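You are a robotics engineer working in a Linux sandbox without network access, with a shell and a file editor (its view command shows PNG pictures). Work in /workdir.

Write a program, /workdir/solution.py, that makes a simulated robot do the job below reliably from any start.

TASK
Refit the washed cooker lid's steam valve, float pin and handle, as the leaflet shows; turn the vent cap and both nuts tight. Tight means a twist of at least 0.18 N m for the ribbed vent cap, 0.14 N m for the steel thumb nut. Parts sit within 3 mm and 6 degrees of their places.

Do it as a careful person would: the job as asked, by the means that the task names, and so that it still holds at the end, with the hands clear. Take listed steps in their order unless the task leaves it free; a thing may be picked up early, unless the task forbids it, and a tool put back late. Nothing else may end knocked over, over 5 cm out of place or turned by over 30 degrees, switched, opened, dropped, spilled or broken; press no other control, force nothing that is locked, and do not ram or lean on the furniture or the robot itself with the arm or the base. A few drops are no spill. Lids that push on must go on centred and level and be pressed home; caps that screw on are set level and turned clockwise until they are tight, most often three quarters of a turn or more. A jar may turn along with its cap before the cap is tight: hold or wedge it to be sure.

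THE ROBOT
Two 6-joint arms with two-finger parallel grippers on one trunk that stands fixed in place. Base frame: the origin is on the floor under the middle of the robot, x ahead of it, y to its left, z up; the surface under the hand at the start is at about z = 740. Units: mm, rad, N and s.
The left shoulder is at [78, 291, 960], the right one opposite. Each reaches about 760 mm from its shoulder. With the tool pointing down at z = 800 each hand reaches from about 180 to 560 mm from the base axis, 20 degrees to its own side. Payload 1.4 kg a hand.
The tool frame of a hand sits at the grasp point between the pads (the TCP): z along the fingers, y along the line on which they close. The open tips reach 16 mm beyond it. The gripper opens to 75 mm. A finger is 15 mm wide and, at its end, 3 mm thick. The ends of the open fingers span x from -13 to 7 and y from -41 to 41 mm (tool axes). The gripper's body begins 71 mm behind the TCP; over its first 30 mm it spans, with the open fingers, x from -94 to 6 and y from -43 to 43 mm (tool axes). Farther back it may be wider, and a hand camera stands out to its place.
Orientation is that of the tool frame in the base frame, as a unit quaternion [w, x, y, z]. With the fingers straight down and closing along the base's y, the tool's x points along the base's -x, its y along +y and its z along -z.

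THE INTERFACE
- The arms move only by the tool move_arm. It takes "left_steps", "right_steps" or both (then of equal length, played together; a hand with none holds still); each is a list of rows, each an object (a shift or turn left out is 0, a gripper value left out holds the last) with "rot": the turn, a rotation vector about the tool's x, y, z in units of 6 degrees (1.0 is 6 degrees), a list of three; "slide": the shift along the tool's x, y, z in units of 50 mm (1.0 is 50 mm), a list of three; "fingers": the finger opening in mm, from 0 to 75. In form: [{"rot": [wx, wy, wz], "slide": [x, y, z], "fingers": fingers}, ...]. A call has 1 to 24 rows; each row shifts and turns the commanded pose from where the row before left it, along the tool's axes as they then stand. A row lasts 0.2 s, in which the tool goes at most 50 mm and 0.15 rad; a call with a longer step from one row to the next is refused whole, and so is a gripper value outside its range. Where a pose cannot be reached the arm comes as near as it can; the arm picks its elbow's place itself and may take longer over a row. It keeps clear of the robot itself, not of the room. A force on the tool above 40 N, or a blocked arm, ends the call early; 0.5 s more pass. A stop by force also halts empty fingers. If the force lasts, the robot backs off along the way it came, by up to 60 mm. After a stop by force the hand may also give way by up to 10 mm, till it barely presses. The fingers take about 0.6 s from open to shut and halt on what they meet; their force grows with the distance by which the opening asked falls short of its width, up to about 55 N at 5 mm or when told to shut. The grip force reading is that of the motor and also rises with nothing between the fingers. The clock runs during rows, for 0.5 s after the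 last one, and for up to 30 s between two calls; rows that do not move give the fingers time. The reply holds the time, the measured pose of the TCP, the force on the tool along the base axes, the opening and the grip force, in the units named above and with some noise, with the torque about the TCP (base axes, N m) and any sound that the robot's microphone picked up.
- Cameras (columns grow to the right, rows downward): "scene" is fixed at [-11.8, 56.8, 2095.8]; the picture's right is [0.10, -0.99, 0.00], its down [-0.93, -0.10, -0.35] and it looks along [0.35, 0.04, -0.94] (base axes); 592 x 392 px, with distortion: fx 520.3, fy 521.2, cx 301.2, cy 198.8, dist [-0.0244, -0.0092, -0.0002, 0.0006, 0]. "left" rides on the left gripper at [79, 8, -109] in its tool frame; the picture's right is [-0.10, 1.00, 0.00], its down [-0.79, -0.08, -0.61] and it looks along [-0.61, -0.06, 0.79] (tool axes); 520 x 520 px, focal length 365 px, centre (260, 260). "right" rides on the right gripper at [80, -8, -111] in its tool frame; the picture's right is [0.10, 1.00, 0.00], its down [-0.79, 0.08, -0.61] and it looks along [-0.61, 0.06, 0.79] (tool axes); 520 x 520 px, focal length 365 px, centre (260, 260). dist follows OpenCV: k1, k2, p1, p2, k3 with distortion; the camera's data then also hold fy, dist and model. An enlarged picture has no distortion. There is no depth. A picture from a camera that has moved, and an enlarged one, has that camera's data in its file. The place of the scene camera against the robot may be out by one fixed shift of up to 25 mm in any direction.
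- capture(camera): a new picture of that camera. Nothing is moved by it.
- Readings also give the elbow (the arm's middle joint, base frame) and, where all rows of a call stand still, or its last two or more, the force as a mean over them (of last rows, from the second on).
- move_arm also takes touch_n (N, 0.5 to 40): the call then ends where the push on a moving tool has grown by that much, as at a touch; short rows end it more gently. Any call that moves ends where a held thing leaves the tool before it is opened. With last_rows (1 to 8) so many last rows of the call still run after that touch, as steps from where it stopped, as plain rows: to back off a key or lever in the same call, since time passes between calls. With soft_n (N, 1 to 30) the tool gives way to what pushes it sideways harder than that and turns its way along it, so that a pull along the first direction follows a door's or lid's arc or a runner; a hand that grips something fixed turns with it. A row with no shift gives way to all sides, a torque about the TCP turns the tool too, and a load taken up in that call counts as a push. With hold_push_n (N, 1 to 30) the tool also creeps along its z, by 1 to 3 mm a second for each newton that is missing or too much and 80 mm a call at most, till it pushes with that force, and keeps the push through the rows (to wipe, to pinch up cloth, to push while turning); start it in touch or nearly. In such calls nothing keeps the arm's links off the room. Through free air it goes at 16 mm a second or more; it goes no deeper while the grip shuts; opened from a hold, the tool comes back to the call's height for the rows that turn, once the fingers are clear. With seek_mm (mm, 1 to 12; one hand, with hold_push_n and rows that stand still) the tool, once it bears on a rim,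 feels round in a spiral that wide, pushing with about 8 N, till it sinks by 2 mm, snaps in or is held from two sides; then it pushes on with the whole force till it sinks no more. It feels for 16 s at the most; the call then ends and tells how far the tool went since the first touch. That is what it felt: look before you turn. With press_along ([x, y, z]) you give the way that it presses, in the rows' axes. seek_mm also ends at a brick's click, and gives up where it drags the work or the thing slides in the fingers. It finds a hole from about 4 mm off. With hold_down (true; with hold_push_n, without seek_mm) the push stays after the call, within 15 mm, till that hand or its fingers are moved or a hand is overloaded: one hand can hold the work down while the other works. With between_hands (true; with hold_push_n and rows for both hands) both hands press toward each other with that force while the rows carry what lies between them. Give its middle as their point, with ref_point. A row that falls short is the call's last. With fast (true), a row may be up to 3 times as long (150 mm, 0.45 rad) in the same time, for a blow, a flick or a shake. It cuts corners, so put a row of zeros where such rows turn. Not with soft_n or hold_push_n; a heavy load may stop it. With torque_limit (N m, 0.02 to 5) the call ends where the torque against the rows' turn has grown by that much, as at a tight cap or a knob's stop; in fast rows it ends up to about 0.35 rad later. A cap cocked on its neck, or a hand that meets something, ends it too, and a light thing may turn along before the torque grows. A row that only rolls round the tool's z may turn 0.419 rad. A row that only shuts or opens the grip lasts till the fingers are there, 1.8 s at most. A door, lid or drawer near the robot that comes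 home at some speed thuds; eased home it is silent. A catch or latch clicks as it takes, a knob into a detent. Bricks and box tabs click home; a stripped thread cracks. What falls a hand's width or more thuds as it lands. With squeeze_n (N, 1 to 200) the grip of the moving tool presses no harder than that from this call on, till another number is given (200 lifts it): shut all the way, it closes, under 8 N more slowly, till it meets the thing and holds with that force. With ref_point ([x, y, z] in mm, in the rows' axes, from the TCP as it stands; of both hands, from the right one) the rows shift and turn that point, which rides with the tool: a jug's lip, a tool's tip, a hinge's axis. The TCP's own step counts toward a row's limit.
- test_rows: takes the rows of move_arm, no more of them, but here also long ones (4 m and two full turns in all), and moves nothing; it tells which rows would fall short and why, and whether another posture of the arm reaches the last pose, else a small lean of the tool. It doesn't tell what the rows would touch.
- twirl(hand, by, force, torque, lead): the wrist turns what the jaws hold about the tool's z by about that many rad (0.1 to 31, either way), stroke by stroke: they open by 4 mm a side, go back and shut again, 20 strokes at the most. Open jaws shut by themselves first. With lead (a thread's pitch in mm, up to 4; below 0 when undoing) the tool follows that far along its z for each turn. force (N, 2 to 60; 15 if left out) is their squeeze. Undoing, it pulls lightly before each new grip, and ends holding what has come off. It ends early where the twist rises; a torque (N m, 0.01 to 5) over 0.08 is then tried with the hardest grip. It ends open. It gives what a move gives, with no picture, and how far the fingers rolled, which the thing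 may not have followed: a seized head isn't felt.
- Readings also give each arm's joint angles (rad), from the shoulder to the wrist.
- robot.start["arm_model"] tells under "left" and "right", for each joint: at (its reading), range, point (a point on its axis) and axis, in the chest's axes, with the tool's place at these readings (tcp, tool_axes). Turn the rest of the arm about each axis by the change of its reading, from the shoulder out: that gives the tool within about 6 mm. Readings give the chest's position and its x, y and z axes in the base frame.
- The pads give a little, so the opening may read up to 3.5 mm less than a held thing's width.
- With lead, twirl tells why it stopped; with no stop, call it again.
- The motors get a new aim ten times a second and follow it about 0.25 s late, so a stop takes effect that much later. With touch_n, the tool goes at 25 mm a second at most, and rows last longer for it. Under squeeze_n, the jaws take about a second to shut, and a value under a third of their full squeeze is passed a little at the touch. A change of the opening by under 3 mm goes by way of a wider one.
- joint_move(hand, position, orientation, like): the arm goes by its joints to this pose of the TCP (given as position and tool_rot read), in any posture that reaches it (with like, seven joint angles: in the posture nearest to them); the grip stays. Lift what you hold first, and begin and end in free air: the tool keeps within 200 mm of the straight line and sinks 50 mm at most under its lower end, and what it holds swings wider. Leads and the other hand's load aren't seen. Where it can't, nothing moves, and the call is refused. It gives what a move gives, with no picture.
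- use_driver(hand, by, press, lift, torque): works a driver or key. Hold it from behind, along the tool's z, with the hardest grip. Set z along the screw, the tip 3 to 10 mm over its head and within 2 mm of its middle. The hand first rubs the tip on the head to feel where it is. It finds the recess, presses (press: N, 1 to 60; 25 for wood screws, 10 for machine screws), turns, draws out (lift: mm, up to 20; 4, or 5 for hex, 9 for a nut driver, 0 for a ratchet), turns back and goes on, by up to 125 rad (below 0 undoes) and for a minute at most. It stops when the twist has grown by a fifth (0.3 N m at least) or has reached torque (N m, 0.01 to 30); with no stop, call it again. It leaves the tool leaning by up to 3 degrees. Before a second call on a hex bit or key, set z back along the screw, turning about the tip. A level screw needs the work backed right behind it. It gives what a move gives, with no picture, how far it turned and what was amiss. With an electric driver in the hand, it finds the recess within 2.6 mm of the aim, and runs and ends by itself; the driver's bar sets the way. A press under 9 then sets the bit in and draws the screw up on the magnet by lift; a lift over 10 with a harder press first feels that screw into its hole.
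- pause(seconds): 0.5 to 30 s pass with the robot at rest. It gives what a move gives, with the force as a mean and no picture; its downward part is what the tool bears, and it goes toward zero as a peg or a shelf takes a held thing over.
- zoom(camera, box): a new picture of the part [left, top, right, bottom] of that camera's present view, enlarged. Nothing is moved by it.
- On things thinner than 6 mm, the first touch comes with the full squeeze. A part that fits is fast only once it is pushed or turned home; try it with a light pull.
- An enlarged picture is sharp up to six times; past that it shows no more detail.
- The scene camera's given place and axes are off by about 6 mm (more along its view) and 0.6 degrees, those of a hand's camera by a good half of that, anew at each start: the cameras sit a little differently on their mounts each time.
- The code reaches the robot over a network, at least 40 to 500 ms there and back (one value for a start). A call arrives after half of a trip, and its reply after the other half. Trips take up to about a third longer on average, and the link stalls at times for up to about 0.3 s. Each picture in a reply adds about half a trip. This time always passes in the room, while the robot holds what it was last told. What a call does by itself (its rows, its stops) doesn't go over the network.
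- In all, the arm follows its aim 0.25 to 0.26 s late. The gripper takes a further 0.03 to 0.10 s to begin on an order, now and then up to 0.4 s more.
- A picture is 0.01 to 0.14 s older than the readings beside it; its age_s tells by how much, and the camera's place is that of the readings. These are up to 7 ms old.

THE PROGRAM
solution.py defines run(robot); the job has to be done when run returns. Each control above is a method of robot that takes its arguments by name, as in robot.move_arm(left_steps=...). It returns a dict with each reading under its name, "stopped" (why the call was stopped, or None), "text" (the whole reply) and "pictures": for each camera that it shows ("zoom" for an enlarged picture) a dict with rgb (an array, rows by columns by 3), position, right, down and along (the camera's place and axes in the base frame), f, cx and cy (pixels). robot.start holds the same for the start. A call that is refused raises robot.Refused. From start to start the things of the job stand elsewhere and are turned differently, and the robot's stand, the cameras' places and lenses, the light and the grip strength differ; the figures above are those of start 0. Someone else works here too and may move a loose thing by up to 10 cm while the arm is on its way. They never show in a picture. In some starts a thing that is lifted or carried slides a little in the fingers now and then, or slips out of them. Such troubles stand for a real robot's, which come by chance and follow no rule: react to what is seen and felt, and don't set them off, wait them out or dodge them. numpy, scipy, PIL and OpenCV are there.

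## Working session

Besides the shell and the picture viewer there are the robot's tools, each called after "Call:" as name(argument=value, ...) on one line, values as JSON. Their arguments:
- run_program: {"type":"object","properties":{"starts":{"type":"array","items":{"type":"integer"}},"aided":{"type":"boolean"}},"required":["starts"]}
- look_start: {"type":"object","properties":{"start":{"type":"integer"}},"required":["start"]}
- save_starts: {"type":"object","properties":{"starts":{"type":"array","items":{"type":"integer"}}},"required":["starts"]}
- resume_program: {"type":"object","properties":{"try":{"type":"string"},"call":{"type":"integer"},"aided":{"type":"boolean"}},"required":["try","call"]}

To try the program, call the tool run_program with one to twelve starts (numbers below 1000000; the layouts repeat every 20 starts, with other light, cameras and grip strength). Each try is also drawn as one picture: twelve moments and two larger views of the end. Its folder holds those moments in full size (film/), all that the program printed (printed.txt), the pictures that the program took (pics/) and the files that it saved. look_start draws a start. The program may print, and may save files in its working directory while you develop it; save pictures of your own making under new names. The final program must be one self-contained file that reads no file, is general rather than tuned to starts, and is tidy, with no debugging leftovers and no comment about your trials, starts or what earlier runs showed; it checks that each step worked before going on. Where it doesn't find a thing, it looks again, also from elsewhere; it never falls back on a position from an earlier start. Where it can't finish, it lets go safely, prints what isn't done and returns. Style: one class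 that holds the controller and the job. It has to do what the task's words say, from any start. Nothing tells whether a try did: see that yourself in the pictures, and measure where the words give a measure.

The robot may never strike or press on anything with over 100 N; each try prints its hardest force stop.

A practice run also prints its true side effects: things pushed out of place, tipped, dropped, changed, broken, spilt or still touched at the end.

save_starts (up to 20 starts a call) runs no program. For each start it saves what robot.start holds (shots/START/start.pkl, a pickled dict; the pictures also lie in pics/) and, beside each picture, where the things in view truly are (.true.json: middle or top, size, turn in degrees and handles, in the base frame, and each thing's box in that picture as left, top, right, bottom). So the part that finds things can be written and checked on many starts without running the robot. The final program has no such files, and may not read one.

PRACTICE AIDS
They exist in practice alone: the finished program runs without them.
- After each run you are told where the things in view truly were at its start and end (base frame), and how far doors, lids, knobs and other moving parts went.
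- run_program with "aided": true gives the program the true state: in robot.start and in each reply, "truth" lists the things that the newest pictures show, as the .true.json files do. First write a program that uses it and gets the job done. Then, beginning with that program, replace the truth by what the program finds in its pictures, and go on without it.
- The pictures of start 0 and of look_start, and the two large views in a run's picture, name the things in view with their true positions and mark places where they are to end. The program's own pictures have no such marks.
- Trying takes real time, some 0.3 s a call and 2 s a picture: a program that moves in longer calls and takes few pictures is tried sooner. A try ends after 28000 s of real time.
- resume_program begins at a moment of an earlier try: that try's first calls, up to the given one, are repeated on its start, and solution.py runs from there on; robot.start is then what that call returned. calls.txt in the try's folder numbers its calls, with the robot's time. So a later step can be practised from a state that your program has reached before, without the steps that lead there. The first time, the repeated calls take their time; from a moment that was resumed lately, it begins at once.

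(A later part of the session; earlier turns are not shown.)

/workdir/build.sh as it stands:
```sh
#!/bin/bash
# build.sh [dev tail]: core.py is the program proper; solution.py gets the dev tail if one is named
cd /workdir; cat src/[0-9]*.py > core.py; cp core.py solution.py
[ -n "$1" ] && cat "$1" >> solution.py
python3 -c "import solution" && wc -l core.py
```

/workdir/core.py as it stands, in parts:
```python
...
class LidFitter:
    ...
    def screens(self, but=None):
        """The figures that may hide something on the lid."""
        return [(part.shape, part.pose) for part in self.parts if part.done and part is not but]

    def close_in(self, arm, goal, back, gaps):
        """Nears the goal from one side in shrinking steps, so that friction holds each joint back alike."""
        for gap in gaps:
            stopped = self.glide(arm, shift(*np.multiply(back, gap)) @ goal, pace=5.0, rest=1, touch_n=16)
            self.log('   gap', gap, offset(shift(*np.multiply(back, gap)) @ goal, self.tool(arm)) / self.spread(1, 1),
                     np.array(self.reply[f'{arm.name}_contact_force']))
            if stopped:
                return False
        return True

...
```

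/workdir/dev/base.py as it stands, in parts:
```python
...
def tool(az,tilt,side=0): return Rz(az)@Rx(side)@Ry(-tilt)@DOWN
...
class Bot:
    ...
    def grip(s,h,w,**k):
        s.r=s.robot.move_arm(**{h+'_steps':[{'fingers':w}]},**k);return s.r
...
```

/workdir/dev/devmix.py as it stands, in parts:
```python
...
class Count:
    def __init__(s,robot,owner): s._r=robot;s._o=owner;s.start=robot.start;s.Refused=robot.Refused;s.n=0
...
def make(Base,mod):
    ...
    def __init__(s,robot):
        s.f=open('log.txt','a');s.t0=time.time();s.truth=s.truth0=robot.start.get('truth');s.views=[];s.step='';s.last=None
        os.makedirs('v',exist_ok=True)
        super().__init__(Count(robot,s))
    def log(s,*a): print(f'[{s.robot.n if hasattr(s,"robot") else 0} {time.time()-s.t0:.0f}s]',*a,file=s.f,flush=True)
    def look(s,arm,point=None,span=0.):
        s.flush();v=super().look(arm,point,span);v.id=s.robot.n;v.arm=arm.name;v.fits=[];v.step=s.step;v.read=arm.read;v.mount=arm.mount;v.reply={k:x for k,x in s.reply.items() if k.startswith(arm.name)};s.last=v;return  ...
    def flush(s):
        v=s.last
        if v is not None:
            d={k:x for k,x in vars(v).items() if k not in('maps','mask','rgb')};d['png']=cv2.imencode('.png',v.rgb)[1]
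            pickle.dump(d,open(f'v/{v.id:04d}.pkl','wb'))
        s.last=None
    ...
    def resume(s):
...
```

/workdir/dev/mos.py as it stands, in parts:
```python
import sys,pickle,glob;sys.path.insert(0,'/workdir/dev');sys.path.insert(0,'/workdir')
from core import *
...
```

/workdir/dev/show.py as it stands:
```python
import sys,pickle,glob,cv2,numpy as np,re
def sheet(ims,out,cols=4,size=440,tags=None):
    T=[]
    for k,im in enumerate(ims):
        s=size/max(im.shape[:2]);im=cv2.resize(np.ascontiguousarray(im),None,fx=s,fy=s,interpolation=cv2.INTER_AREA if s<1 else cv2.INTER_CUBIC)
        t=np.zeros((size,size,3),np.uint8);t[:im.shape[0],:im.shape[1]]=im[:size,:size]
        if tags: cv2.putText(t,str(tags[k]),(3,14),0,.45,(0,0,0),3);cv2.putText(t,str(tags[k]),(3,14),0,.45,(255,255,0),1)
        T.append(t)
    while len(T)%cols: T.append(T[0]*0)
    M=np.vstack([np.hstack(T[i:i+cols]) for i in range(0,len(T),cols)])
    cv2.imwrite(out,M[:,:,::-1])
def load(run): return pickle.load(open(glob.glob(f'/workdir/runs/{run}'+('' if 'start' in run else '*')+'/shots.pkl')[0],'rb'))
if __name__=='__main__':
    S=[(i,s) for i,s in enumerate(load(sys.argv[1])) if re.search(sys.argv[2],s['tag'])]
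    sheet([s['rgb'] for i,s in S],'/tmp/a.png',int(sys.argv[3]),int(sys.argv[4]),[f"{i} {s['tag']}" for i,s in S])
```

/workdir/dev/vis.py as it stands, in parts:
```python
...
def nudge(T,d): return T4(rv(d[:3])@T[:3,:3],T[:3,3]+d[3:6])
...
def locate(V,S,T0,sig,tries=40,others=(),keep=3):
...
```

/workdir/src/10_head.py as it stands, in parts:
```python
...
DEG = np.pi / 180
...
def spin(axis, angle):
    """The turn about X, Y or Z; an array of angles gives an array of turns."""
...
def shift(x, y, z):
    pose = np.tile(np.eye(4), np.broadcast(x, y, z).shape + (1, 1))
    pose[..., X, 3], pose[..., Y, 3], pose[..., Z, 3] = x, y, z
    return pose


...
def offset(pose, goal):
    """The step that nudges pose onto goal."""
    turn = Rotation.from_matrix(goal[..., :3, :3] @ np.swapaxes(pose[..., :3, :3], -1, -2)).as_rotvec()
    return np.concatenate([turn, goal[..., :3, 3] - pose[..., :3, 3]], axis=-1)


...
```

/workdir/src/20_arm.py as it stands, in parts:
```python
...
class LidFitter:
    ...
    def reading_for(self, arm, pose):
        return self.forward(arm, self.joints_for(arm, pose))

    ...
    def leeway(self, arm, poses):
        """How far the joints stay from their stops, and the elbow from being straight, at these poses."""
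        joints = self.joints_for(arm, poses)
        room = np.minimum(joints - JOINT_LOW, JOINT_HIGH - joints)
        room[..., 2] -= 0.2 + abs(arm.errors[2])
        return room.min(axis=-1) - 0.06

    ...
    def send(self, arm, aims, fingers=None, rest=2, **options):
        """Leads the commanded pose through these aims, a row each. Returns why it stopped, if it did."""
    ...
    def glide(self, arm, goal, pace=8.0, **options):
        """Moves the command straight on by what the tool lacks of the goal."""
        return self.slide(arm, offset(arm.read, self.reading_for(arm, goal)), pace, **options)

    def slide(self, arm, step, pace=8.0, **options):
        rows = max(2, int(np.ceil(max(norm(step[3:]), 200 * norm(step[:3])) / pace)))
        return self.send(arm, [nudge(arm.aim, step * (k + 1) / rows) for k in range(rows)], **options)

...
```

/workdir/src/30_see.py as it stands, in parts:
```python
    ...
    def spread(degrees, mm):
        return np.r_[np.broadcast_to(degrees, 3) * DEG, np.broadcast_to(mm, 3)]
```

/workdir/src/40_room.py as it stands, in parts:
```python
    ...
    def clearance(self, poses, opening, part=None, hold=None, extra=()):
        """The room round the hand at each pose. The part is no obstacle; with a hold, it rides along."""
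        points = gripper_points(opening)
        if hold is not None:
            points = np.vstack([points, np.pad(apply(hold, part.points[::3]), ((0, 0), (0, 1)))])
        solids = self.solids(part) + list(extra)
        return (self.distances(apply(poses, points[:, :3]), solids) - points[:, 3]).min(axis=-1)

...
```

View /tmp/a.png

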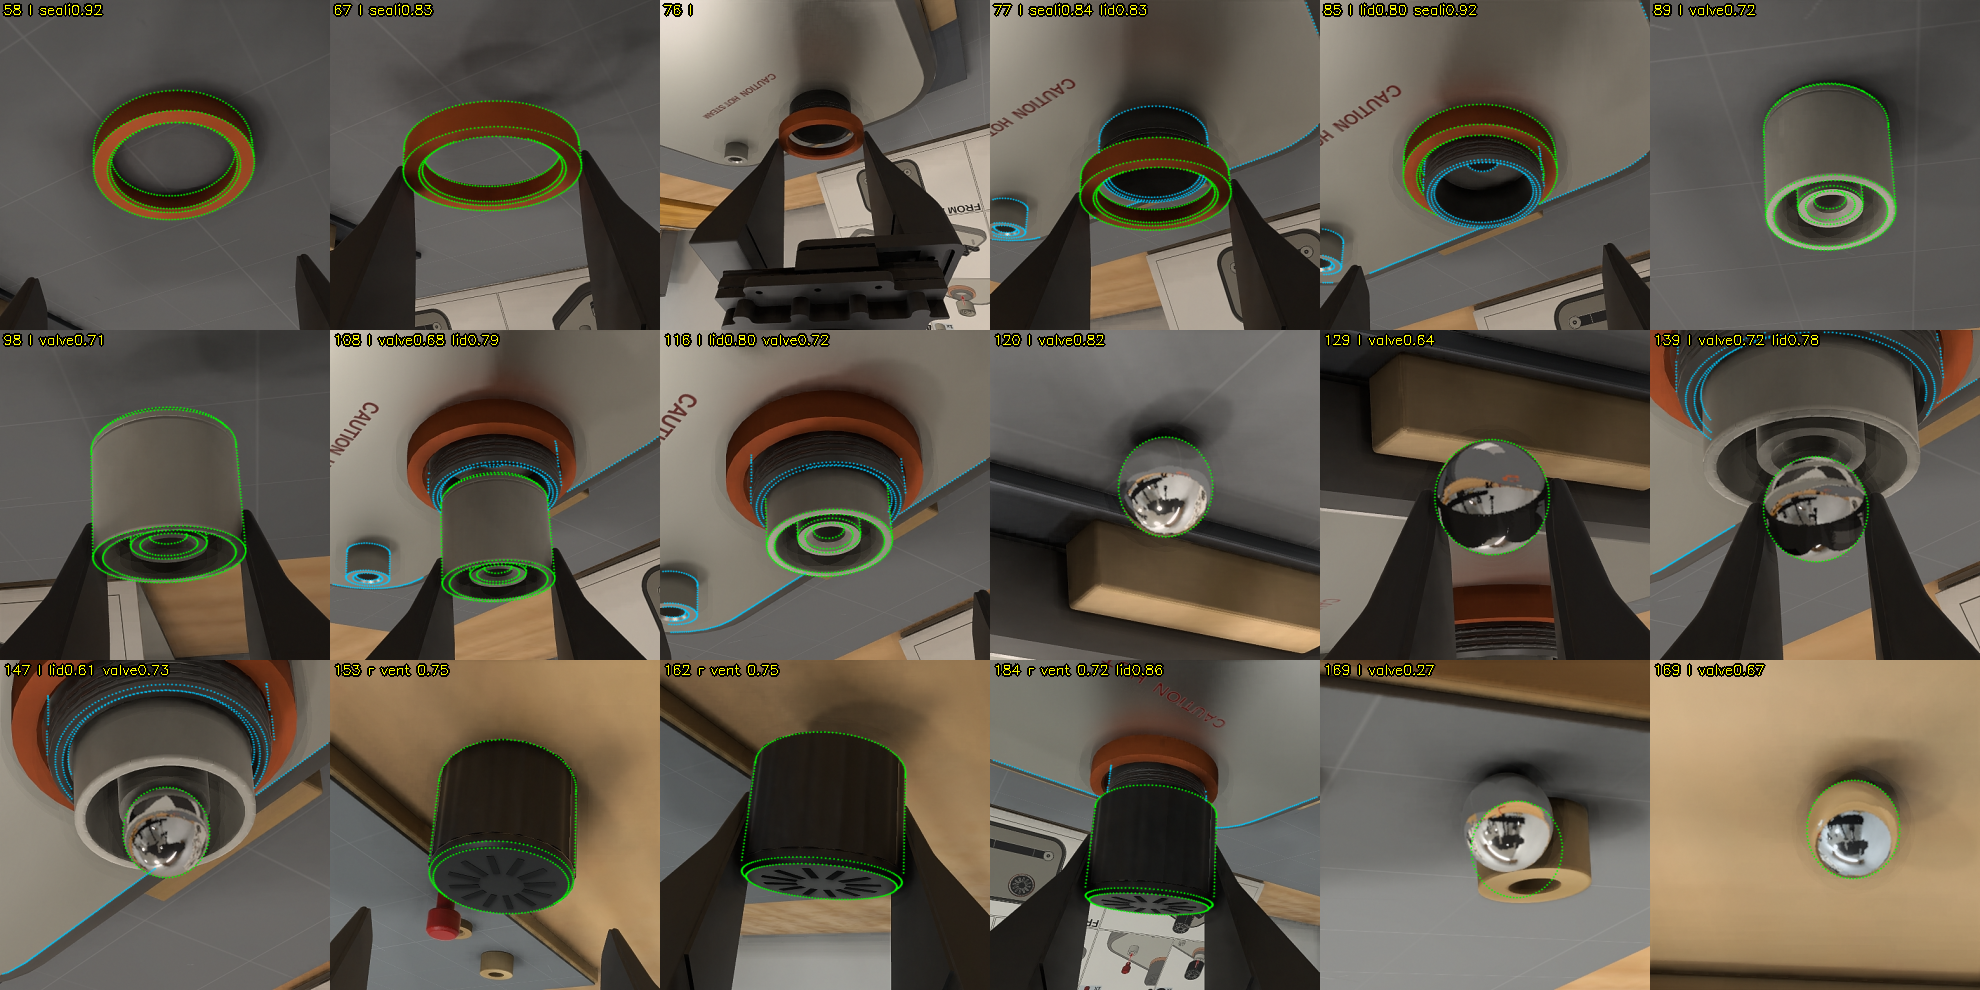

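```bash
cd /workdir; cat > dev/t_b.py <<'E'

import sys,os,re,traceback; sys.path.insert(0,'/workdir/dev')
import devmix,truthinit
def run(robot):
    s=devmix.make(LidFitter,globals())(robot);s.resume();s.step='screw'
    arm=next(a for a in s.arms if a.held);part=arm.held;goal=s.extra['goal'];arm.aim=arm.read;h=arm.name
    seat=goal@arm.hold;c=seat[:3,3]
    def about(a): return shift(*c)@spin(Z,a)@shift(*-c)
    def rep(tag,pic=False):
        t=''
        if pic:
            v=s.look(arm,c+(0,0,18),90);f=s.locate(v,part.shape,[shift(0,0,4)@seat],s.spread(2,2.5),4,s.screens())
            t=str([(x['centre'],x['yaw'],x['tilt']) for x in s.truth if 'cap' in x['name'] or 'ring' in x['name']])+f' fit {f.score:.2f} {offset(seat,f.pose)/s.spread(1,1)}'
        T=s.tool(arm);P=T@hold
        s.log(tag,'pos',P[:3,3]-c,'yaw %.1f'%(offset(seat,P)[2]/DEG),'aim dz %.1f'%(arm.aim[2,3]-arm.read[2,3]),'F',np.array(s.reply[h+'_contact_force']),'M',np.array(s.reply[h+'_moment']),'w',arm.opening,t)
    hold=arm.hold
    try:
        A=np.arange(-120,121,5)*DEG;P=shift(0,0,4)@about(A)@goal
        ok=(s.leeway(arm,P)>0)&(s.clearance(P,62,part)>0);s.log(A[ok]/DEG)
        hi,lo=A[ok].max(),A[ok].min()
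        rep('start',True)
        for k in range(7):
            s.slide(arm,np.r_[0,0,0,0,0,-2.],rest=2);rep('down',k in(3,6))
        a=0
        for k in range(9):
            while a>lo+1e-3:
                b=max(lo,a-25*DEG);rel=[s.reading_for(arm,about(x)@shift(0,0,4)@goal) for x in np.linspace(a,b,6)]
                d=offset(rel[0],arm.aim)
                st=s.send(arm,[nudge(r,d) for r in rel[1:]]);a=b;rep('turn')
                if st: return
            rep('end',True)
            s.grip(arm,62);rep('open',True)
            z=(s.tool(arm)@hold)[2,3]-c[2]
            s.send(arm,[s.reading_for(arm,about(x)@shift(0,0,z)@goal) for x in np.linspace(a,hi,16)]);a=hi
            for _ in range(2): s.glide(arm,about(a)@shift(0,0,z)@goal)
            s.grip(arm,0,squeeze_n=15);s.slide(arm,np.r_[0,0,0,0,0,-3.]);rep('shut')
    except Exception: s.log(traceback.format_exc())
    finally: s.flush()
E
./build.sh dev/t_b.py
```

```text
960 core.py
```

Call:
resume_program(try="012_start7", call=185, aided=true)

```text
start 7: the program crashed; ended at 287 s after 0 calls; force stops 0; side effects: rl cap is still touched; picture: runs/013_start7/film.png
truly, at the start (base frame, mm): orange sealing ring middle [497.0, 163.0, 756.0], turned 95.0 degrees; steam valve body middle [564.0, 276.0, 766.0], turned 103.0 degrees; steel valve ball middle [487.0, 60.0, 760.0], turned -38.0 degrees; red float pin middle [425.0, 253.0, 763.0], turned 5.0 degrees; bow handle middle [375.0, -257.0, 768.0], turned -14.0 degrees; ribbed vent cap middle [369.0, 215.0, 759.0], turned 10.0 degrees; steel thumb nut middle [347.0, -40.0, 747.0], turned -115.0 degrees; steel thumb nut middle [357.0, -108.0, 747.0], turned 101.0 degrees; spare cooker lid middle [515.0, -83.0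, 776.0], turned -90.0 degrees; grey work board middle [560.0, 47.0, 755.0], turned -90.0 degrees
truly, at the end (base frame, mm): orange sealing ring middle [555.0, -49.0, 782.0], turned 90.0 degrees; steam valve body middle [556.0, -47.0, 792.0], turned 60.0 degrees; red float pin middle [425.0, 253.0, 763.0], turned 5.0 degrees; bow handle middle [375.0, -257.0, 768.0], turned -14.0 degrees; ribbed vent cap middle [556.0, -47.0, 818.0], turned -15.0 degrees; steel thumb nut middle [347.0, -40.0, 747.0], turned -115.0 degrees; steel thumb nut middle [357.0, -108.0, 747.0], turned 101.0 degrees; spare cooker lid middle [515.0, -83.0, 776.0], turned -90.0 degrees; grey work board middle [560.0, 47.0, 755.0], turned -90.0 degrees; lid leaflet middle [829.0, 29.0, 873.0], turned -91.0 degrees
Traceback (most recent call last):
  File "solution.py", line 965, in run
    s=devmix.make(LidFitter,globals())(robot);s.resume();s.step='screw'
  File "/workdir/dev/devmix.py", line 21, in __init__
    super().__init__(Count(robot,s))
    ~~~~~~~~~~~~~~~~^^^^^^^^^^^^^^^^
  File "solution.py", line 246, in __init__
    picture = robot.start['pictures'][arm.name]
              ~~~~~~~~~~~~~~~~~~~~~~~^^^^^^^^^^
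KeyError: 'left'
```

```bash
cd /workdir; cat runs/013*/log.txt | cut -c1-260 | sed 's/  */ /g'
```

```text
(no output)
```

```bash
cd /workdir; python3 - <<'E'
s=open('dev/devmix.py').read()
s=s.replace("        super().__init__(Count(robot,s))","""        c=Count(robot,s)
        if 'left' not in c.start.get('pictures',{}) or 'right' not in c.start['pictures']: c.start=dict(c.start,pictures=pickle.load(open('/workdir/shots/0/start.pkl','rb'))['pictures'])
        super().__init__(c)""")
open('dev/devmix.py','w').write(s)
E
```

```text
(no output)
```

Call:
resume_program(try="012_start7", call=185, aided=true)

```text
start 7: the program ran to its end; ended at 540 s after 125 calls; force stops 0; side effects: rl ball on the floor; picture: runs/014_start7/film.png
truly, at the start (base frame, mm): orange sealing ring middle [497.0, 163.0, 756.0], turned 95.0 degrees; steam valve body middle [564.0, 276.0, 766.0], turned 103.0 degrees; steel valve ball middle [487.0, 60.0, 760.0], turned -38.0 degrees; red float pin middle [425.0, 253.0, 763.0], turned 5.0 degrees; bow handle middle [375.0, -257.0, 768.0], turned -14.0 degrees; ribbed vent cap middle [369.0, 215.0, 759.0], turned 10.0 degrees; steel thumb nut middle [347.0, -40.0, 747.0], turned -115.0 degrees; steel thumb nut middle [357.0, -108.0, 747.0], turned 101.0 degrees; spare cooker lid middle [515.0, -83.0, 776.0], turned -90.0 degrees; grey work board middle [560.0, 47.0, 755.0], turned -90.0 degrees
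truly, at the end (base frame, mm): orange sealing ring middle [555.0, -49.0, 782.0], turned 90.0 degrees; steam valve body middle [554.0, -49.0, 792.0], turned 57.0 degrees; red float pin middle [425.0, 253.0, 763.0], turned 5.0 degrees; bow handle middle [374.0, -257.0, 768.0], turned -14.0 degrees; ribbed vent cap middle [501.0, 8.0, 797.0], turned -148.0 degrees; steel thumb nut middle [347.0, -40.0, 747.0], turned -115.0 degrees; steel thumb nut middle [357.0, -108.0, 747.0], turned 101.0 degrees; spare cooker lid middle [515.0, -84.0, 776.0], turned -90.0 degrees; grey work board middle [560.0, 47.0, 755.0], turned -90.0 degrees; lid leaflet middle [829.0, 29.0, 873.0], turned -91.0 degrees
```

```bash
cd /workdir; cat runs/014*/log.txt | cut -c1-290 | sed 's/  */ /g'
```

```text
[0 0s] RESUME /workdir/runs/012_start7/state_185_290.0.pkl 286.7
[185 0s] [-65. -60. -55. -50. -45. -40. -35. -30. -25. -20. -15. -10. -5. 0. 5. 10. 15. 20. 25. 30. 35. 40. 45. 50. 55. 60.]
[186 2s] start pos [-0.4 0.2 10.87] yaw 0.1 aim dz 0.0 F [-1.7 0. 0.7] M [-0.01 0.01 0.02] w 49.8 [([555.0, -49.0, 782.0], 90.0, 0), ([556.0, -47.0, 818.0], -15.0, 7)] fit 0.48 [-0.48 0.1 -0.03 3.03 2.27 8.56]
[187 5s] down pos [-0.1 0.69 9.81] yaw 0.1 aim dz -0.9 F [ 0.5 -0.1 0. ] M [-0.01 0.05 0. ] w 50.0 
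[188 8s] down pos [-0.1 0.49 9.01] yaw 0.1 aim dz -2.1 F [-1. -0.5 1. ] M [-0.03 0.05 0.02] w 50.0 
[189 11s] down pos [0.6 1.07 9.05] yaw 0.0 aim dz -4.1 F [-0.2 -0.5 1.8] M [-0.04 0.07 0. ] w 50.0 
[191 16s] down pos [1.46 1.34 9.21] yaw -0.1 aim dz -6.2 F [-0.7 -1.6 1.8] M [-0.08 0.08 0.06] w 50.0 [([555.0, -49.0, 782.0], 90.0, 0), ([558.0, -46.0, 817.0], -16.0, 8)] fit 0.49 [-0.34 -0.48 0.02 3.02 1.88 7.19]
[192 21s] down pos [1.56 1.44 9.11] yaw -0.1 aim dz -8.1 F [-1. -1.6 2.4] M [-0.07 0.15 0.03] w 50.0 
[193 26s] down pos [1.66 1.43 9.01] yaw -0.1 aim dz -10.0 F [-1. -0.5 3.6] M [-0.1 0.16 0.04] w 50.0 
[195 33s] down pos [1.8 1.65 8.74] yaw -0.0 aim dz -11.7 F [-0.2 -0.4 3.7] M [-0.06 0.15 0.01] w 50.0 [([556.0, -49.0, 782.0], 90.0, 0), ([558.0, -46.0, 816.0], -16.0, 7)] fit 0.47 [-0.1 -0.27 0.01 1.15 1.37 7.34]
[196 41s] turn pos [ 3.02 -0.71 8.73] yaw -25.1 aim dz -11.7 F [-1.8 -2.5 3.8] M [-0.01 0.1 0.04] w 50.0 
[197 48s] turn pos [ 2.52 -1.36 8.76] yaw -50.2 aim dz -11.8 F [-2.8 -2.3 3.2] M [-0.01 0.14 0.04] w 50.0 
[198 54s] turn pos [ 2.82 -0.56 8.96] yaw -65.0 aim dz -12.0 F [-1.2 -1.2 3.9] M [0.07 0.12 0.05] w 50.0 
[199 56s] end pos [ 2.82 -0.56 8.96] yaw -65.0 aim dz -12.0 F [-1.2 -1.2 3.9] M [0.07 0.12 0.05] w 50.0 [([556.0, -49.0, 782.0], 90.0, 0), ([559.0, -48.0, 816.0], -80.0, 7)] fit 0.47 [ 0.1 0.18 0.03 0.56 -0.21 7.67]
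[201 62s] open pos [ 3.19 -0.02 8.89] yaw -65.4 aim dz -11.9 F [-0.6 -0.5 1.2] M [-0.04 0.08 0.04] w 61.7 [([556.0, -49.0, 782.0], 90.0, 0), ([501.0, 9.0, 797.0], -148.0, 180)] fit 0.17 [ 0.86 -0.41 0.03 -1.78 -2.18 0.56]
[206 80s] shut pos [ 2.16 4.63 13.53] yaw 60.2 aim dz -3.2 F [1.4 0.9 0.1] M [-0.01 0.01 -0.03] w 0.0 
[207 83s] turn pos [ 4.31 5.73 12.08] yaw 35.5 aim dz -1.7 F [2.3 1.4 0. ] M [0.03 0.02 0.04] w 0.0 
[208 86s] turn pos [ 6.24 4.91 12.27] yaw 10.7 aim dz -1.7 F [ 3.6 1.9 -0.1] M [0.04 0.05 0.05] w 0.0 
[209 90s] turn pos [ 5.75 2.34 14.86] yaw -15.1 aim dz -4.4 F [-1.1 -1.1 0.9] M [ 0.04 -0.08 -0.01] w 0.0 
[210 93s] turn pos [ 6.78 2.02 15.09] yaw -40.1 aim dz -4.6 F [-1.3 -0.7 0.8] M [ 0.03 -0.05 0.01] w 0.0 
[211 96s] turn pos [ 8.01 1.68 14.73] yaw -65.2 aim dz -4.2 F [2.5 1. 1.1] M [0.02 0.03 0.06] w 0.0 
[212 98s] end pos [ 8.01 1.68 14.73] yaw -65.2 aim dz -4.2 F [2.5 1. 1.1] M [0.02 0.03 0.06] w 0.0 [([556.0, -49.0, 782.0], 90.0, 0), ([501.0, 9.0, 797.0], -148.0, 180)] fit 0.14 [-1.68 -1.03 -0.03 -2.56 -1.6 1.75]
[214 102s] open pos [ 4.26 -1.22 10.43] yaw -65.4 aim dz -0.2 F [-1. -0.6 0.6] M [ 0.04 -0.06 -0.03] w 62.1 [([556.0, -49.0, 782.0], 90.0, 0), ([501.0, 8.0, 797.0], -148.0, 180)] fit 0.12 [ 0.24 0.21 -0.01 -0.67 -0.64 4.25]
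[219 119s] shut pos [ 2.08 3.36 15.84] yaw 60.4 aim dz -3.1 F [0.6 1.4 1.5] M [-0.03 -0.02 -0.01] w 0.0 
[220 123s] turn pos [ 3.3 5.04 13.6 ] yaw 36.2 aim dz -0.8 F [3.5 1.3 2.1] M [0.03 0. 0.02] w 0.0 
[221 128s] turn pos [ 5.68 4.69 13.18] yaw 10.9 aim dz -0.2 F [1.9 0.9 0.7] M [-0.04 0.05 0.05] w 0.0 
[222 132s] turn pos [ 5.59 2.69 15.41] yaw -14.6 aim dz -2.4 F [ 0.2 0.3 -0.3] M [ 0.03 -0.07 0.02] w 0.0 
[223 136s] turn pos [ 5.59 2.14 15.51] yaw -39.6 aim dz -2.5 F [-2.6 -1. -0.1] M [ 0. -0.04 0.04] w 0.0 
[224 141s] turn pos [ 5.61 2.06 15.95] yaw -65.0 aim dz -3.0 F [-1.3 -2.1 -0.1] M [0.04 0. 0.05] w 0.0 
[225 143s] end pos [ 5.61 2.06 15.95] yaw -65.0 aim dz -3.0 F [-1.3 -2.1 -0.1] M [0.04 0. 0.05] w 0.0 [([556.0, -49.0, 782.0], 90.0, 0), ([501.0, 8.0, 797.0], -148.0, 180)] fit 0.14 [-1.15 0.61 -0. -3.47 -0.9 1.96]
[227 149s] open pos [ 2.05 0.11 11.15] yaw -64.9 aim dz 1.6 F [-1.1 -0.3 0.2] M [ 0.04 -0.05 -0.02] w 62.2 [([555.0, -49.0, 782.0], 90.0, 0), ([501.0, 8.0, 797.0], -148.0, 180)] fit 0.15 [ 1.04 1.65 0.05 1.87 -3.86 9.35]
[232 162s] shut pos [ 1.64 0.43 14.8 ] yaw 60.1 aim dz 0.6 F [ 0.9 -0.4 0.2] M [ 0. 0.04 -0.02] w 0.1 
[233 166s] turn pos [ 2.83 -0.04 10.19] yaw 35.4 aim dz 5.2 F [ 2.8 0.9 -0.6] M [0.04 0.01 0.03] w 0.1 
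[234 170s] turn pos [ 2.74 -0.94 10.52] yaw 10.4 aim dz 4.9 F [ 2.3 1. -0.3] M [ 0.02 -0.01 0.01] w 0.1 
[235 174s] turn pos [ 2.22 -1.31 13.2 ] yaw -14.7 aim dz 2.2 F [-0.8 -0.9 0.1] M [ 0.02 -0.01 0.02] w 0.1 
[236 176s] turn pos [ 2.1 -0.83 15.39] yaw -39.8 aim dz 0.1 F [-1.6 -1.3 -1. ] M [ 0.02 -0.01 0.03] w 0.1 
[237 179s] turn pos [ 2.95 -0.47 15.18] yaw -64.8 aim dz 0.3 F [-0.7 -1. 0.5] M [ 0.01 -0.02 0. ] w 0.1 
[238 180s] end pos [ 2.95 -0.47 15.18] yaw -64.8 aim dz 0.3 F [-0.7 -1. 0.5] M [ 0.01 -0.02 0. ] w 0.1 [([555.0, -49.0, 782.0], 90.0, 0), ([501.0, 8.0, 797.0], -148.0, 180)] fit 0.14 [-0.3 -0.25 -0.01 -3.34 -1.23 2.46]
[240 186s] open pos [ 3.38 -0.38 15.24] yaw -64.8 aim dz 0.3 F [-0.8 -1.3 0.4] M [0.01 0.02 0.01] w 61.7 [([555.0, -49.0, 782.0], 90.0, 0), ([501.0, 8.0, 797.0], -148.0, 180)] fit 0.15 [-0.77 -0. -0.06 -2.54 -1.97 1.56]
[241 193s] CALL move_arm stopped: None | ["right joints allow a turn about the tool's z of: [0.175, -0.873]", 'heard: thud, thud']
[245 205s] shut pos [ 2.79 0.71 22.21] yaw 60.3 aim dz 0.2 F [-0.4 0.3 0.8] M [ 0. 0. -0.02] w 0.1 
[246 208s] turn pos [ 0.96 -1.3 13.78] yaw 35.2 aim dz 8.5 F [ 0.8 -0.3 -0.2] M [0.02 0.01 0. ] w 0.1 
[247 212s] turn pos [ 2.94 -1.8 15.19] yaw 10.3 aim dz 7.1 F [ 1.8 0.3 -0.5] M [-0.02 0.04 0.02] w 0.1 
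[248 214s] turn pos [ 2.93 -1.48 18.9 ] yaw -14.9 aim dz 3.5 F [-0.5 -0.7 -0.5] M [0.03 0.02 0.05] w 0.1 
[249 217s] turn pos [ 3.79 -0.57 21.92] yaw -39.5 aim dz 0.6 F [-1.6 -0.4 -1.1] M [0.01 0. 0.01] w 0.1 
[250 220s] turn pos [ 3.57 -0.9 22.39] yaw -64.5 aim dz 0.2 F [-2.1 -1.1 -0.4] M [0.01 0. 0. ] w 0.1 
[251 221s] end pos [ 3.57 -0.9 22.39] yaw -64.5 aim dz 0.2 F [-2.1 -1.1 -0.4] M [0.01 0. 0. ] w 0.1 [([555.0, -49.0, 782.0], 90.0, 0), ([501.0, 8.0, 797.0], -148.0, 180)] fit 0.16 [0.34 0.21 0.01 1.51 2.33 4.59]
[253 226s] open pos [ 2.9 -1.26 19.12] yaw -64.7 aim dz 3.4 F [ 1.1 0.8 -0.2] M [-0.02 0.01 0.02] w 62.0 [([555.0, -49.0, 782.0], 90.0, 0), ([501.0, 8.0, 797.0], -148.0, 180)] fit 0.14 [-1.08 0.65 -0.11 0.79 2.68 2.55]
[258 238s] shut pos [ 1.98 0.68 24.79] yaw 60.3 aim dz 1.3 F [-1.1 -0.4 -0.6] M [0.01 0.02 0. ] w 0.3 
[259 240s] turn pos [ 3. -1.33 19.35] yaw 35.6 aim dz 6.7 F [ 2.5 -0.2 -0.3] M [-0.01 -0.02 0.04] w 0.3 
[260 241s] turn pos [ 2.06 -1.77 18.65] yaw 10.1 aim dz 7.4 F [ 0.8 -0.7 -0.3] M [0.02 0.01 0.01] w 0.3 
[261 243s] turn pos [ 2.67 -1.03 21.91] yaw -14.4 aim dz 4.3 F [-2.3 -1.5 -0.7] M [0.01 0. 0.03] w 0.3 
[262 245s] turn pos [ 3.72 -0.36 25.41] yaw -39.8 aim dz 0.9 F [-1. -1. -0.6] M [0. 0. 0.03] w 0.3 
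[263 246s] turn pos [ 3.55 -0.34 25.68] yaw -64.6 aim dz 0.6 F [-0.4 0.2 0.2] M [-0.02 0.05 0. ] w 0.3 
[264 248s] end pos [ 3.55 -0.34 25.68] yaw -64.6 aim dz 0.6 F [-0.4 0.2 0.2] M [-0.02 0.05 0. ] w 0.3 [([555.0, -49.0, 782.0], 90.0, 0), ([501.0, 8.0, 797.0], -148.0, 180)] fit 0.16 [0.24 1.87 0.05 1.47 2.07 5.89]
[266 250s] open pos [ 3.04 -1.16 21.96] yaw -64.7 aim dz 4.2 F [-0.8 -0.9 0.4] M [-0.02 -0.04 -0.01] w 62.5 [([555.0, -49.0, 782.0], 90.0, 0), ([501.0, 8.0, 797.0], -148.0, 180)] fit 0.14 [ 0.78 0.06 0.04 -1.02 -2.38 5.78]
[271 262s] shut pos [ 0.87 -0.51 23.52] yaw 60.0 aim dz 2.9 F [0.8 1. 0.2] M [-0.01 0.07 -0.04] w 0.1 
[272 264s] turn pos [ 0.4 -2.33 18.59] yaw 34.8 aim dz 7.8 F [2. 0.8 0.4] M [0.03 0.05 0.03] w 0.1 
[273 266s] turn pos [ 0.43 -2.02 18.87] yaw 10.0 aim dz 7.5 F [1. 0.5 0.1] M [-0.01 0.04 0.05] w 0.1 
[274 268s] turn pos [ 1.23 -1.8 23.33] yaw -15.2 aim dz 3.1 F [ 3.1 1.9 -0.1] M [-0.03 0. -0.03] w 0.1 
[275 269s] turn pos [ 1.73 -0.94 24.95] yaw -39.9 aim dz 1.6 F [-1.7 -0.9 0.1] M [-0.01 0. 0.02] w 0.1 
[276 271s] turn pos [ 2.46 -0.58 26.64] yaw -64.9 aim dz -0.1 F [0.5 0.4 1.1] M [0.02 0.01 0.06] w 0.1 
[277 272s] end pos [ 2.46 -0.58 26.64] yaw -64.9 aim dz -0.1 F [0.5 0.4 1.1] M [0.02 0.01 0.06] w 0.1 [([555.0, -49.0, 782.0], 90.0, 0), ([501.0, 8.0, 797.0], -148.0, 180)] fit 0.16 [ 0.29 2.52 -0.02 -0.66 2.25 6.33]
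[279 275s] open pos [ 1.76 -0.75 23.6 ] yaw -65.3 aim dz 2.8 F [ 0.3 -0.1 0.5] M [-0.02 0.04 0.02] w 62.4 [([555.0, -49.0, 782.0], 90.0, 0), ([501.0, 8.0, 797.0], -148.0, 180)] fit 0.15 [-0.32 2.03 0.02 1.3 2.75 3.89]
[284 285s] shut pos [ 0.85 0.33 26.06] yaw 60.3 aim dz 4.3 F [0.7 0.5 0.2] M [-0.02 0. 0. ] w 0.0 
[285 287s] turn pos [ 0.59 -0.65 21.75] yaw 35.3 aim dz 8.6 F [ 1.6 -0.2 -0.2] M [-0.02 0. 0.02] w 0.0 
[286 288s] turn pos [-0.16 -1.7 22.08] yaw 10.4 aim dz 8.2 F [ 0.2 0.2 -1. ] M [-0.02 0.01 0.01] w 0.0 
[287 289s] turn pos [ 1.16 -0.82 25.98] yaw -14.8 aim dz 4.4 F [-1.3 -1. -0.7] M [ 0.03 -0.02 0.04] w 0.0 
[288 291s] turn pos [ 1.29 0.05 28.09] yaw -39.7 aim dz 2.4 F [-2.6 -1.9 0.6] M [ 0.02 -0.01 0.06] w 0.0 
[289 292s] turn pos [ 2.81 0.74 29.42] yaw -64.6 aim dz 1.1 F [2.6 2.8 1.6] M [0. 0.03 0.02] w 0.0 
[290 294s] end pos [ 2.81 0.74 29.42] yaw -64.6 aim dz 1.1 F [2.6 2.8 1.6] M [0. 0.03 0.02] w 0.0 [([555.0, -49.0, 782.0], 90.0, 0), ([501.0, 8.0, 797.0], -148.0, 180)] fit 0.13 [-0.42 2.07 -0.03 3.47 4.33 6.73]
[292 296s] open pos [ 0.13 -1.15 24.01] yaw -64.8 aim dz 6.4 F [-0.7 -0.9 -0.7] M [-0.01 0.01 0.03] w 61.5 [([555.0, -49.0, 782.0], 90.0, 0), ([501.0, 8.0, 797.0], -148.0, 180)] fit 0.17 [ 0.26 1.17 -0.12 1.79 2.17 4.72]
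[297 307s] shut pos [ 1.63 0.73 28.94] yaw 60.3 aim dz 2.4 F [0.2 0. 0.4] M [-0.01 -0.01 -0.01] w 0.0 
[298 308s] turn pos [ 0.66 -1.87 21.32] yaw 35.4 aim dz 9.9 F [ 3. 1. -0.5] M [ 0.01 -0.04 0.02] w 0.0 
[299 310s] turn pos [ 0.3 -2.73 21.69] yaw 10.2 aim dz 9.5 F [-3.6 -0.6 -0.8] M [ 0.01 -0.05 0.01] w 0.0 
[300 311s] turn pos [ 1.1 -1.14 25.18] yaw -14.9 aim dz 6.2 F [-6.8 -4.2 -0.4] M [ 0.04 -0.06 0.07] w 0.0 
[301 313s] turn pos [ 1.67 -0.71 28.7 ] yaw -39.7 aim dz 2.8 F [-1.4 -1.6 -0.3] M [0.01 0.02 0.03] w 0.0 
[302 315s] turn pos [ 4.37 0.57 31.35] yaw -64.9 aim dz 0.2 F [3.5 2.9 1.3] M [ 0.01 0.02 -0.02] w 0.0 
[303 316s] end pos [ 4.37 0.57 31.35] yaw -64.9 aim dz 0.2 F [3.5 2.9 1.3] M [ 0.01 0.02 -0.02] w 0.0 [([555.0, -49.0, 782.0], 90.0, 0), ([501.0, 8.0, 797.0], -148.0, 180)] fit 0.16 [-1.23 -1.55 0.05 -2.53 -2.51 2.08]
[305 319s] open pos [ 2.38 -0.74 26.91] yaw -64.9 aim dz 4.5 F [1.4 0.9 0.9] M [-0.02 0.03 0.03] w 61.4 [([555.0, -49.0, 782.0], 90.0, 0), ([501.0, 8.0, 797.0], -148.0, 180)] fit 0.15 [-1.94 -0.72 -0. -1.38 -3.36 0.81]
[310 329s] shut pos [ 2.06 0.6 31.14] yaw 60.2 aim dz 3.2 F [-0.5 0.6 0. ] M [-0.03 -0.01 -0.01] w 0.2 
```

```bash
cd /workdir; python3 dev/vv.py '012_start7:172,178,184+014:186,191,195,199,201' 4 480 raw; grep -n "^\[1[6-8]" runs/012_start7/log.txt | cut -c1-140 | tail -32
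```

```text
78:[160 307s] gripped 49.9 20.7
79:[162 311s] hold vent cap 0.75 [-0.45 -0.48  0.33 -0.18  0.66 -0.88] [12.67  0.53 20.91]
80:[166 320s] hold vent cap 0.78 [ 0.18  3.58 -0.14  1.84 -0.18 -0.15] [14.5   0.35 20.76]
81:[166 320s] lid 0.81 0.84 [ 0.12 -0.08 -0.02  0.92  0.11  0.93]
82:[167 324s]    gap 13 [-0.3   0.08  0.02 -0.92 -0.12 -0.45] [ 1.6  1.3 -0.7]
83:[168 326s]    gap 7 [ 0.39 -0.34  0.1   1.53 -0.42  5.6 ] [0.2 0.  0.6]
84:[169 328s]    gap 4 [ 0.33 -0.39  0.33 -0.5   1.11  2.2 ] [-4.3 -1.4  0.9]
85:[170 330s]    gap 3 [-0.06  0.29 -0.12 -0.2  -1.08 -2.24] [-2.9  0.   0.7]
86:[172 333s] hold vent cap 0.72 [ 0.04  0.13 -0.02  0.12  0.   -0.12] [14.62  0.35 20.64]
87:[172 333s] lid 0.86 0.88 [ 0.03 -0.17 -0.05  0.7   0.31  0.75]
88:[172 333s] miss [ 0.08 -0.47  0.13  0.26  1.38 -8.94]
89:[173 335s]    gap 13 [-0.35  0.66 -0.22 -0.62 -2.82 -7.91] [ 5.8  3.8 -2. ]
90:[174 337s]    gap 7 [-0.19  0.22 -0.33  0.63 -1.32  0.57] [-5.7 -2.6 -0.5]
91:[175 339s]    gap 4 [ 0.13 -0.59  0.08  1.12  1.47  3.42] [ 1.4  0.2 -1.3]
92:[176 342s]    gap 3 [ 0.17 -0.58 -0.02 -0.08  0.66  1.33] [ 1.4  1.4 -1.6]
93:[178 344s] hold vent cap 0.73 [-0.02 -0.03  0.02  0.07 -0.01 -0.08] [14.69  0.34 20.56]
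94:[178 344s] lid 0.85 0.85 [ 0.09 -0.26  0.05 -0.08  2.    1.03]
95:[178 344s] miss [ -0.15   0.5    0.02  -0.95   1.09 -11.99]
96:[179 346s]    gap 13 [-0.23  0.64  0.19 -1.46 -0.87 -3.84] [ 0.9  0.  -0.4]
97:[180 348s]    gap 7 [ 0.03 -0.15  0.08  0.86  0.19  3.1 ] [0.9 0.4 0.3]
98:[181 350s]    gap 4 [ 0.26 -0.62  0.14  1.81  0.96  4.9 ] [ 0.6  0.2 -0.2]
99:[182 351s]    gap 3 [-0.   -0.05  0.09 -0.53 -0.11 -0.11] [-0.1  0.7  0.6]
100:[184 354s] hold vent cap 0.73 [-0.02 -0.01  0.02 -0.1   0.03  0.1 ] [14.59  0.37 20.65]
101:[184 354s] lid 0.85 0.86 [ 0.13 -0.12  0.04 -0.22  1.9   1.01]
102:[184 354s] miss [  0.01   0.19  -0.09   0.3   -0.1  -10.97]
103:[185 356s] STATE 185 over
```

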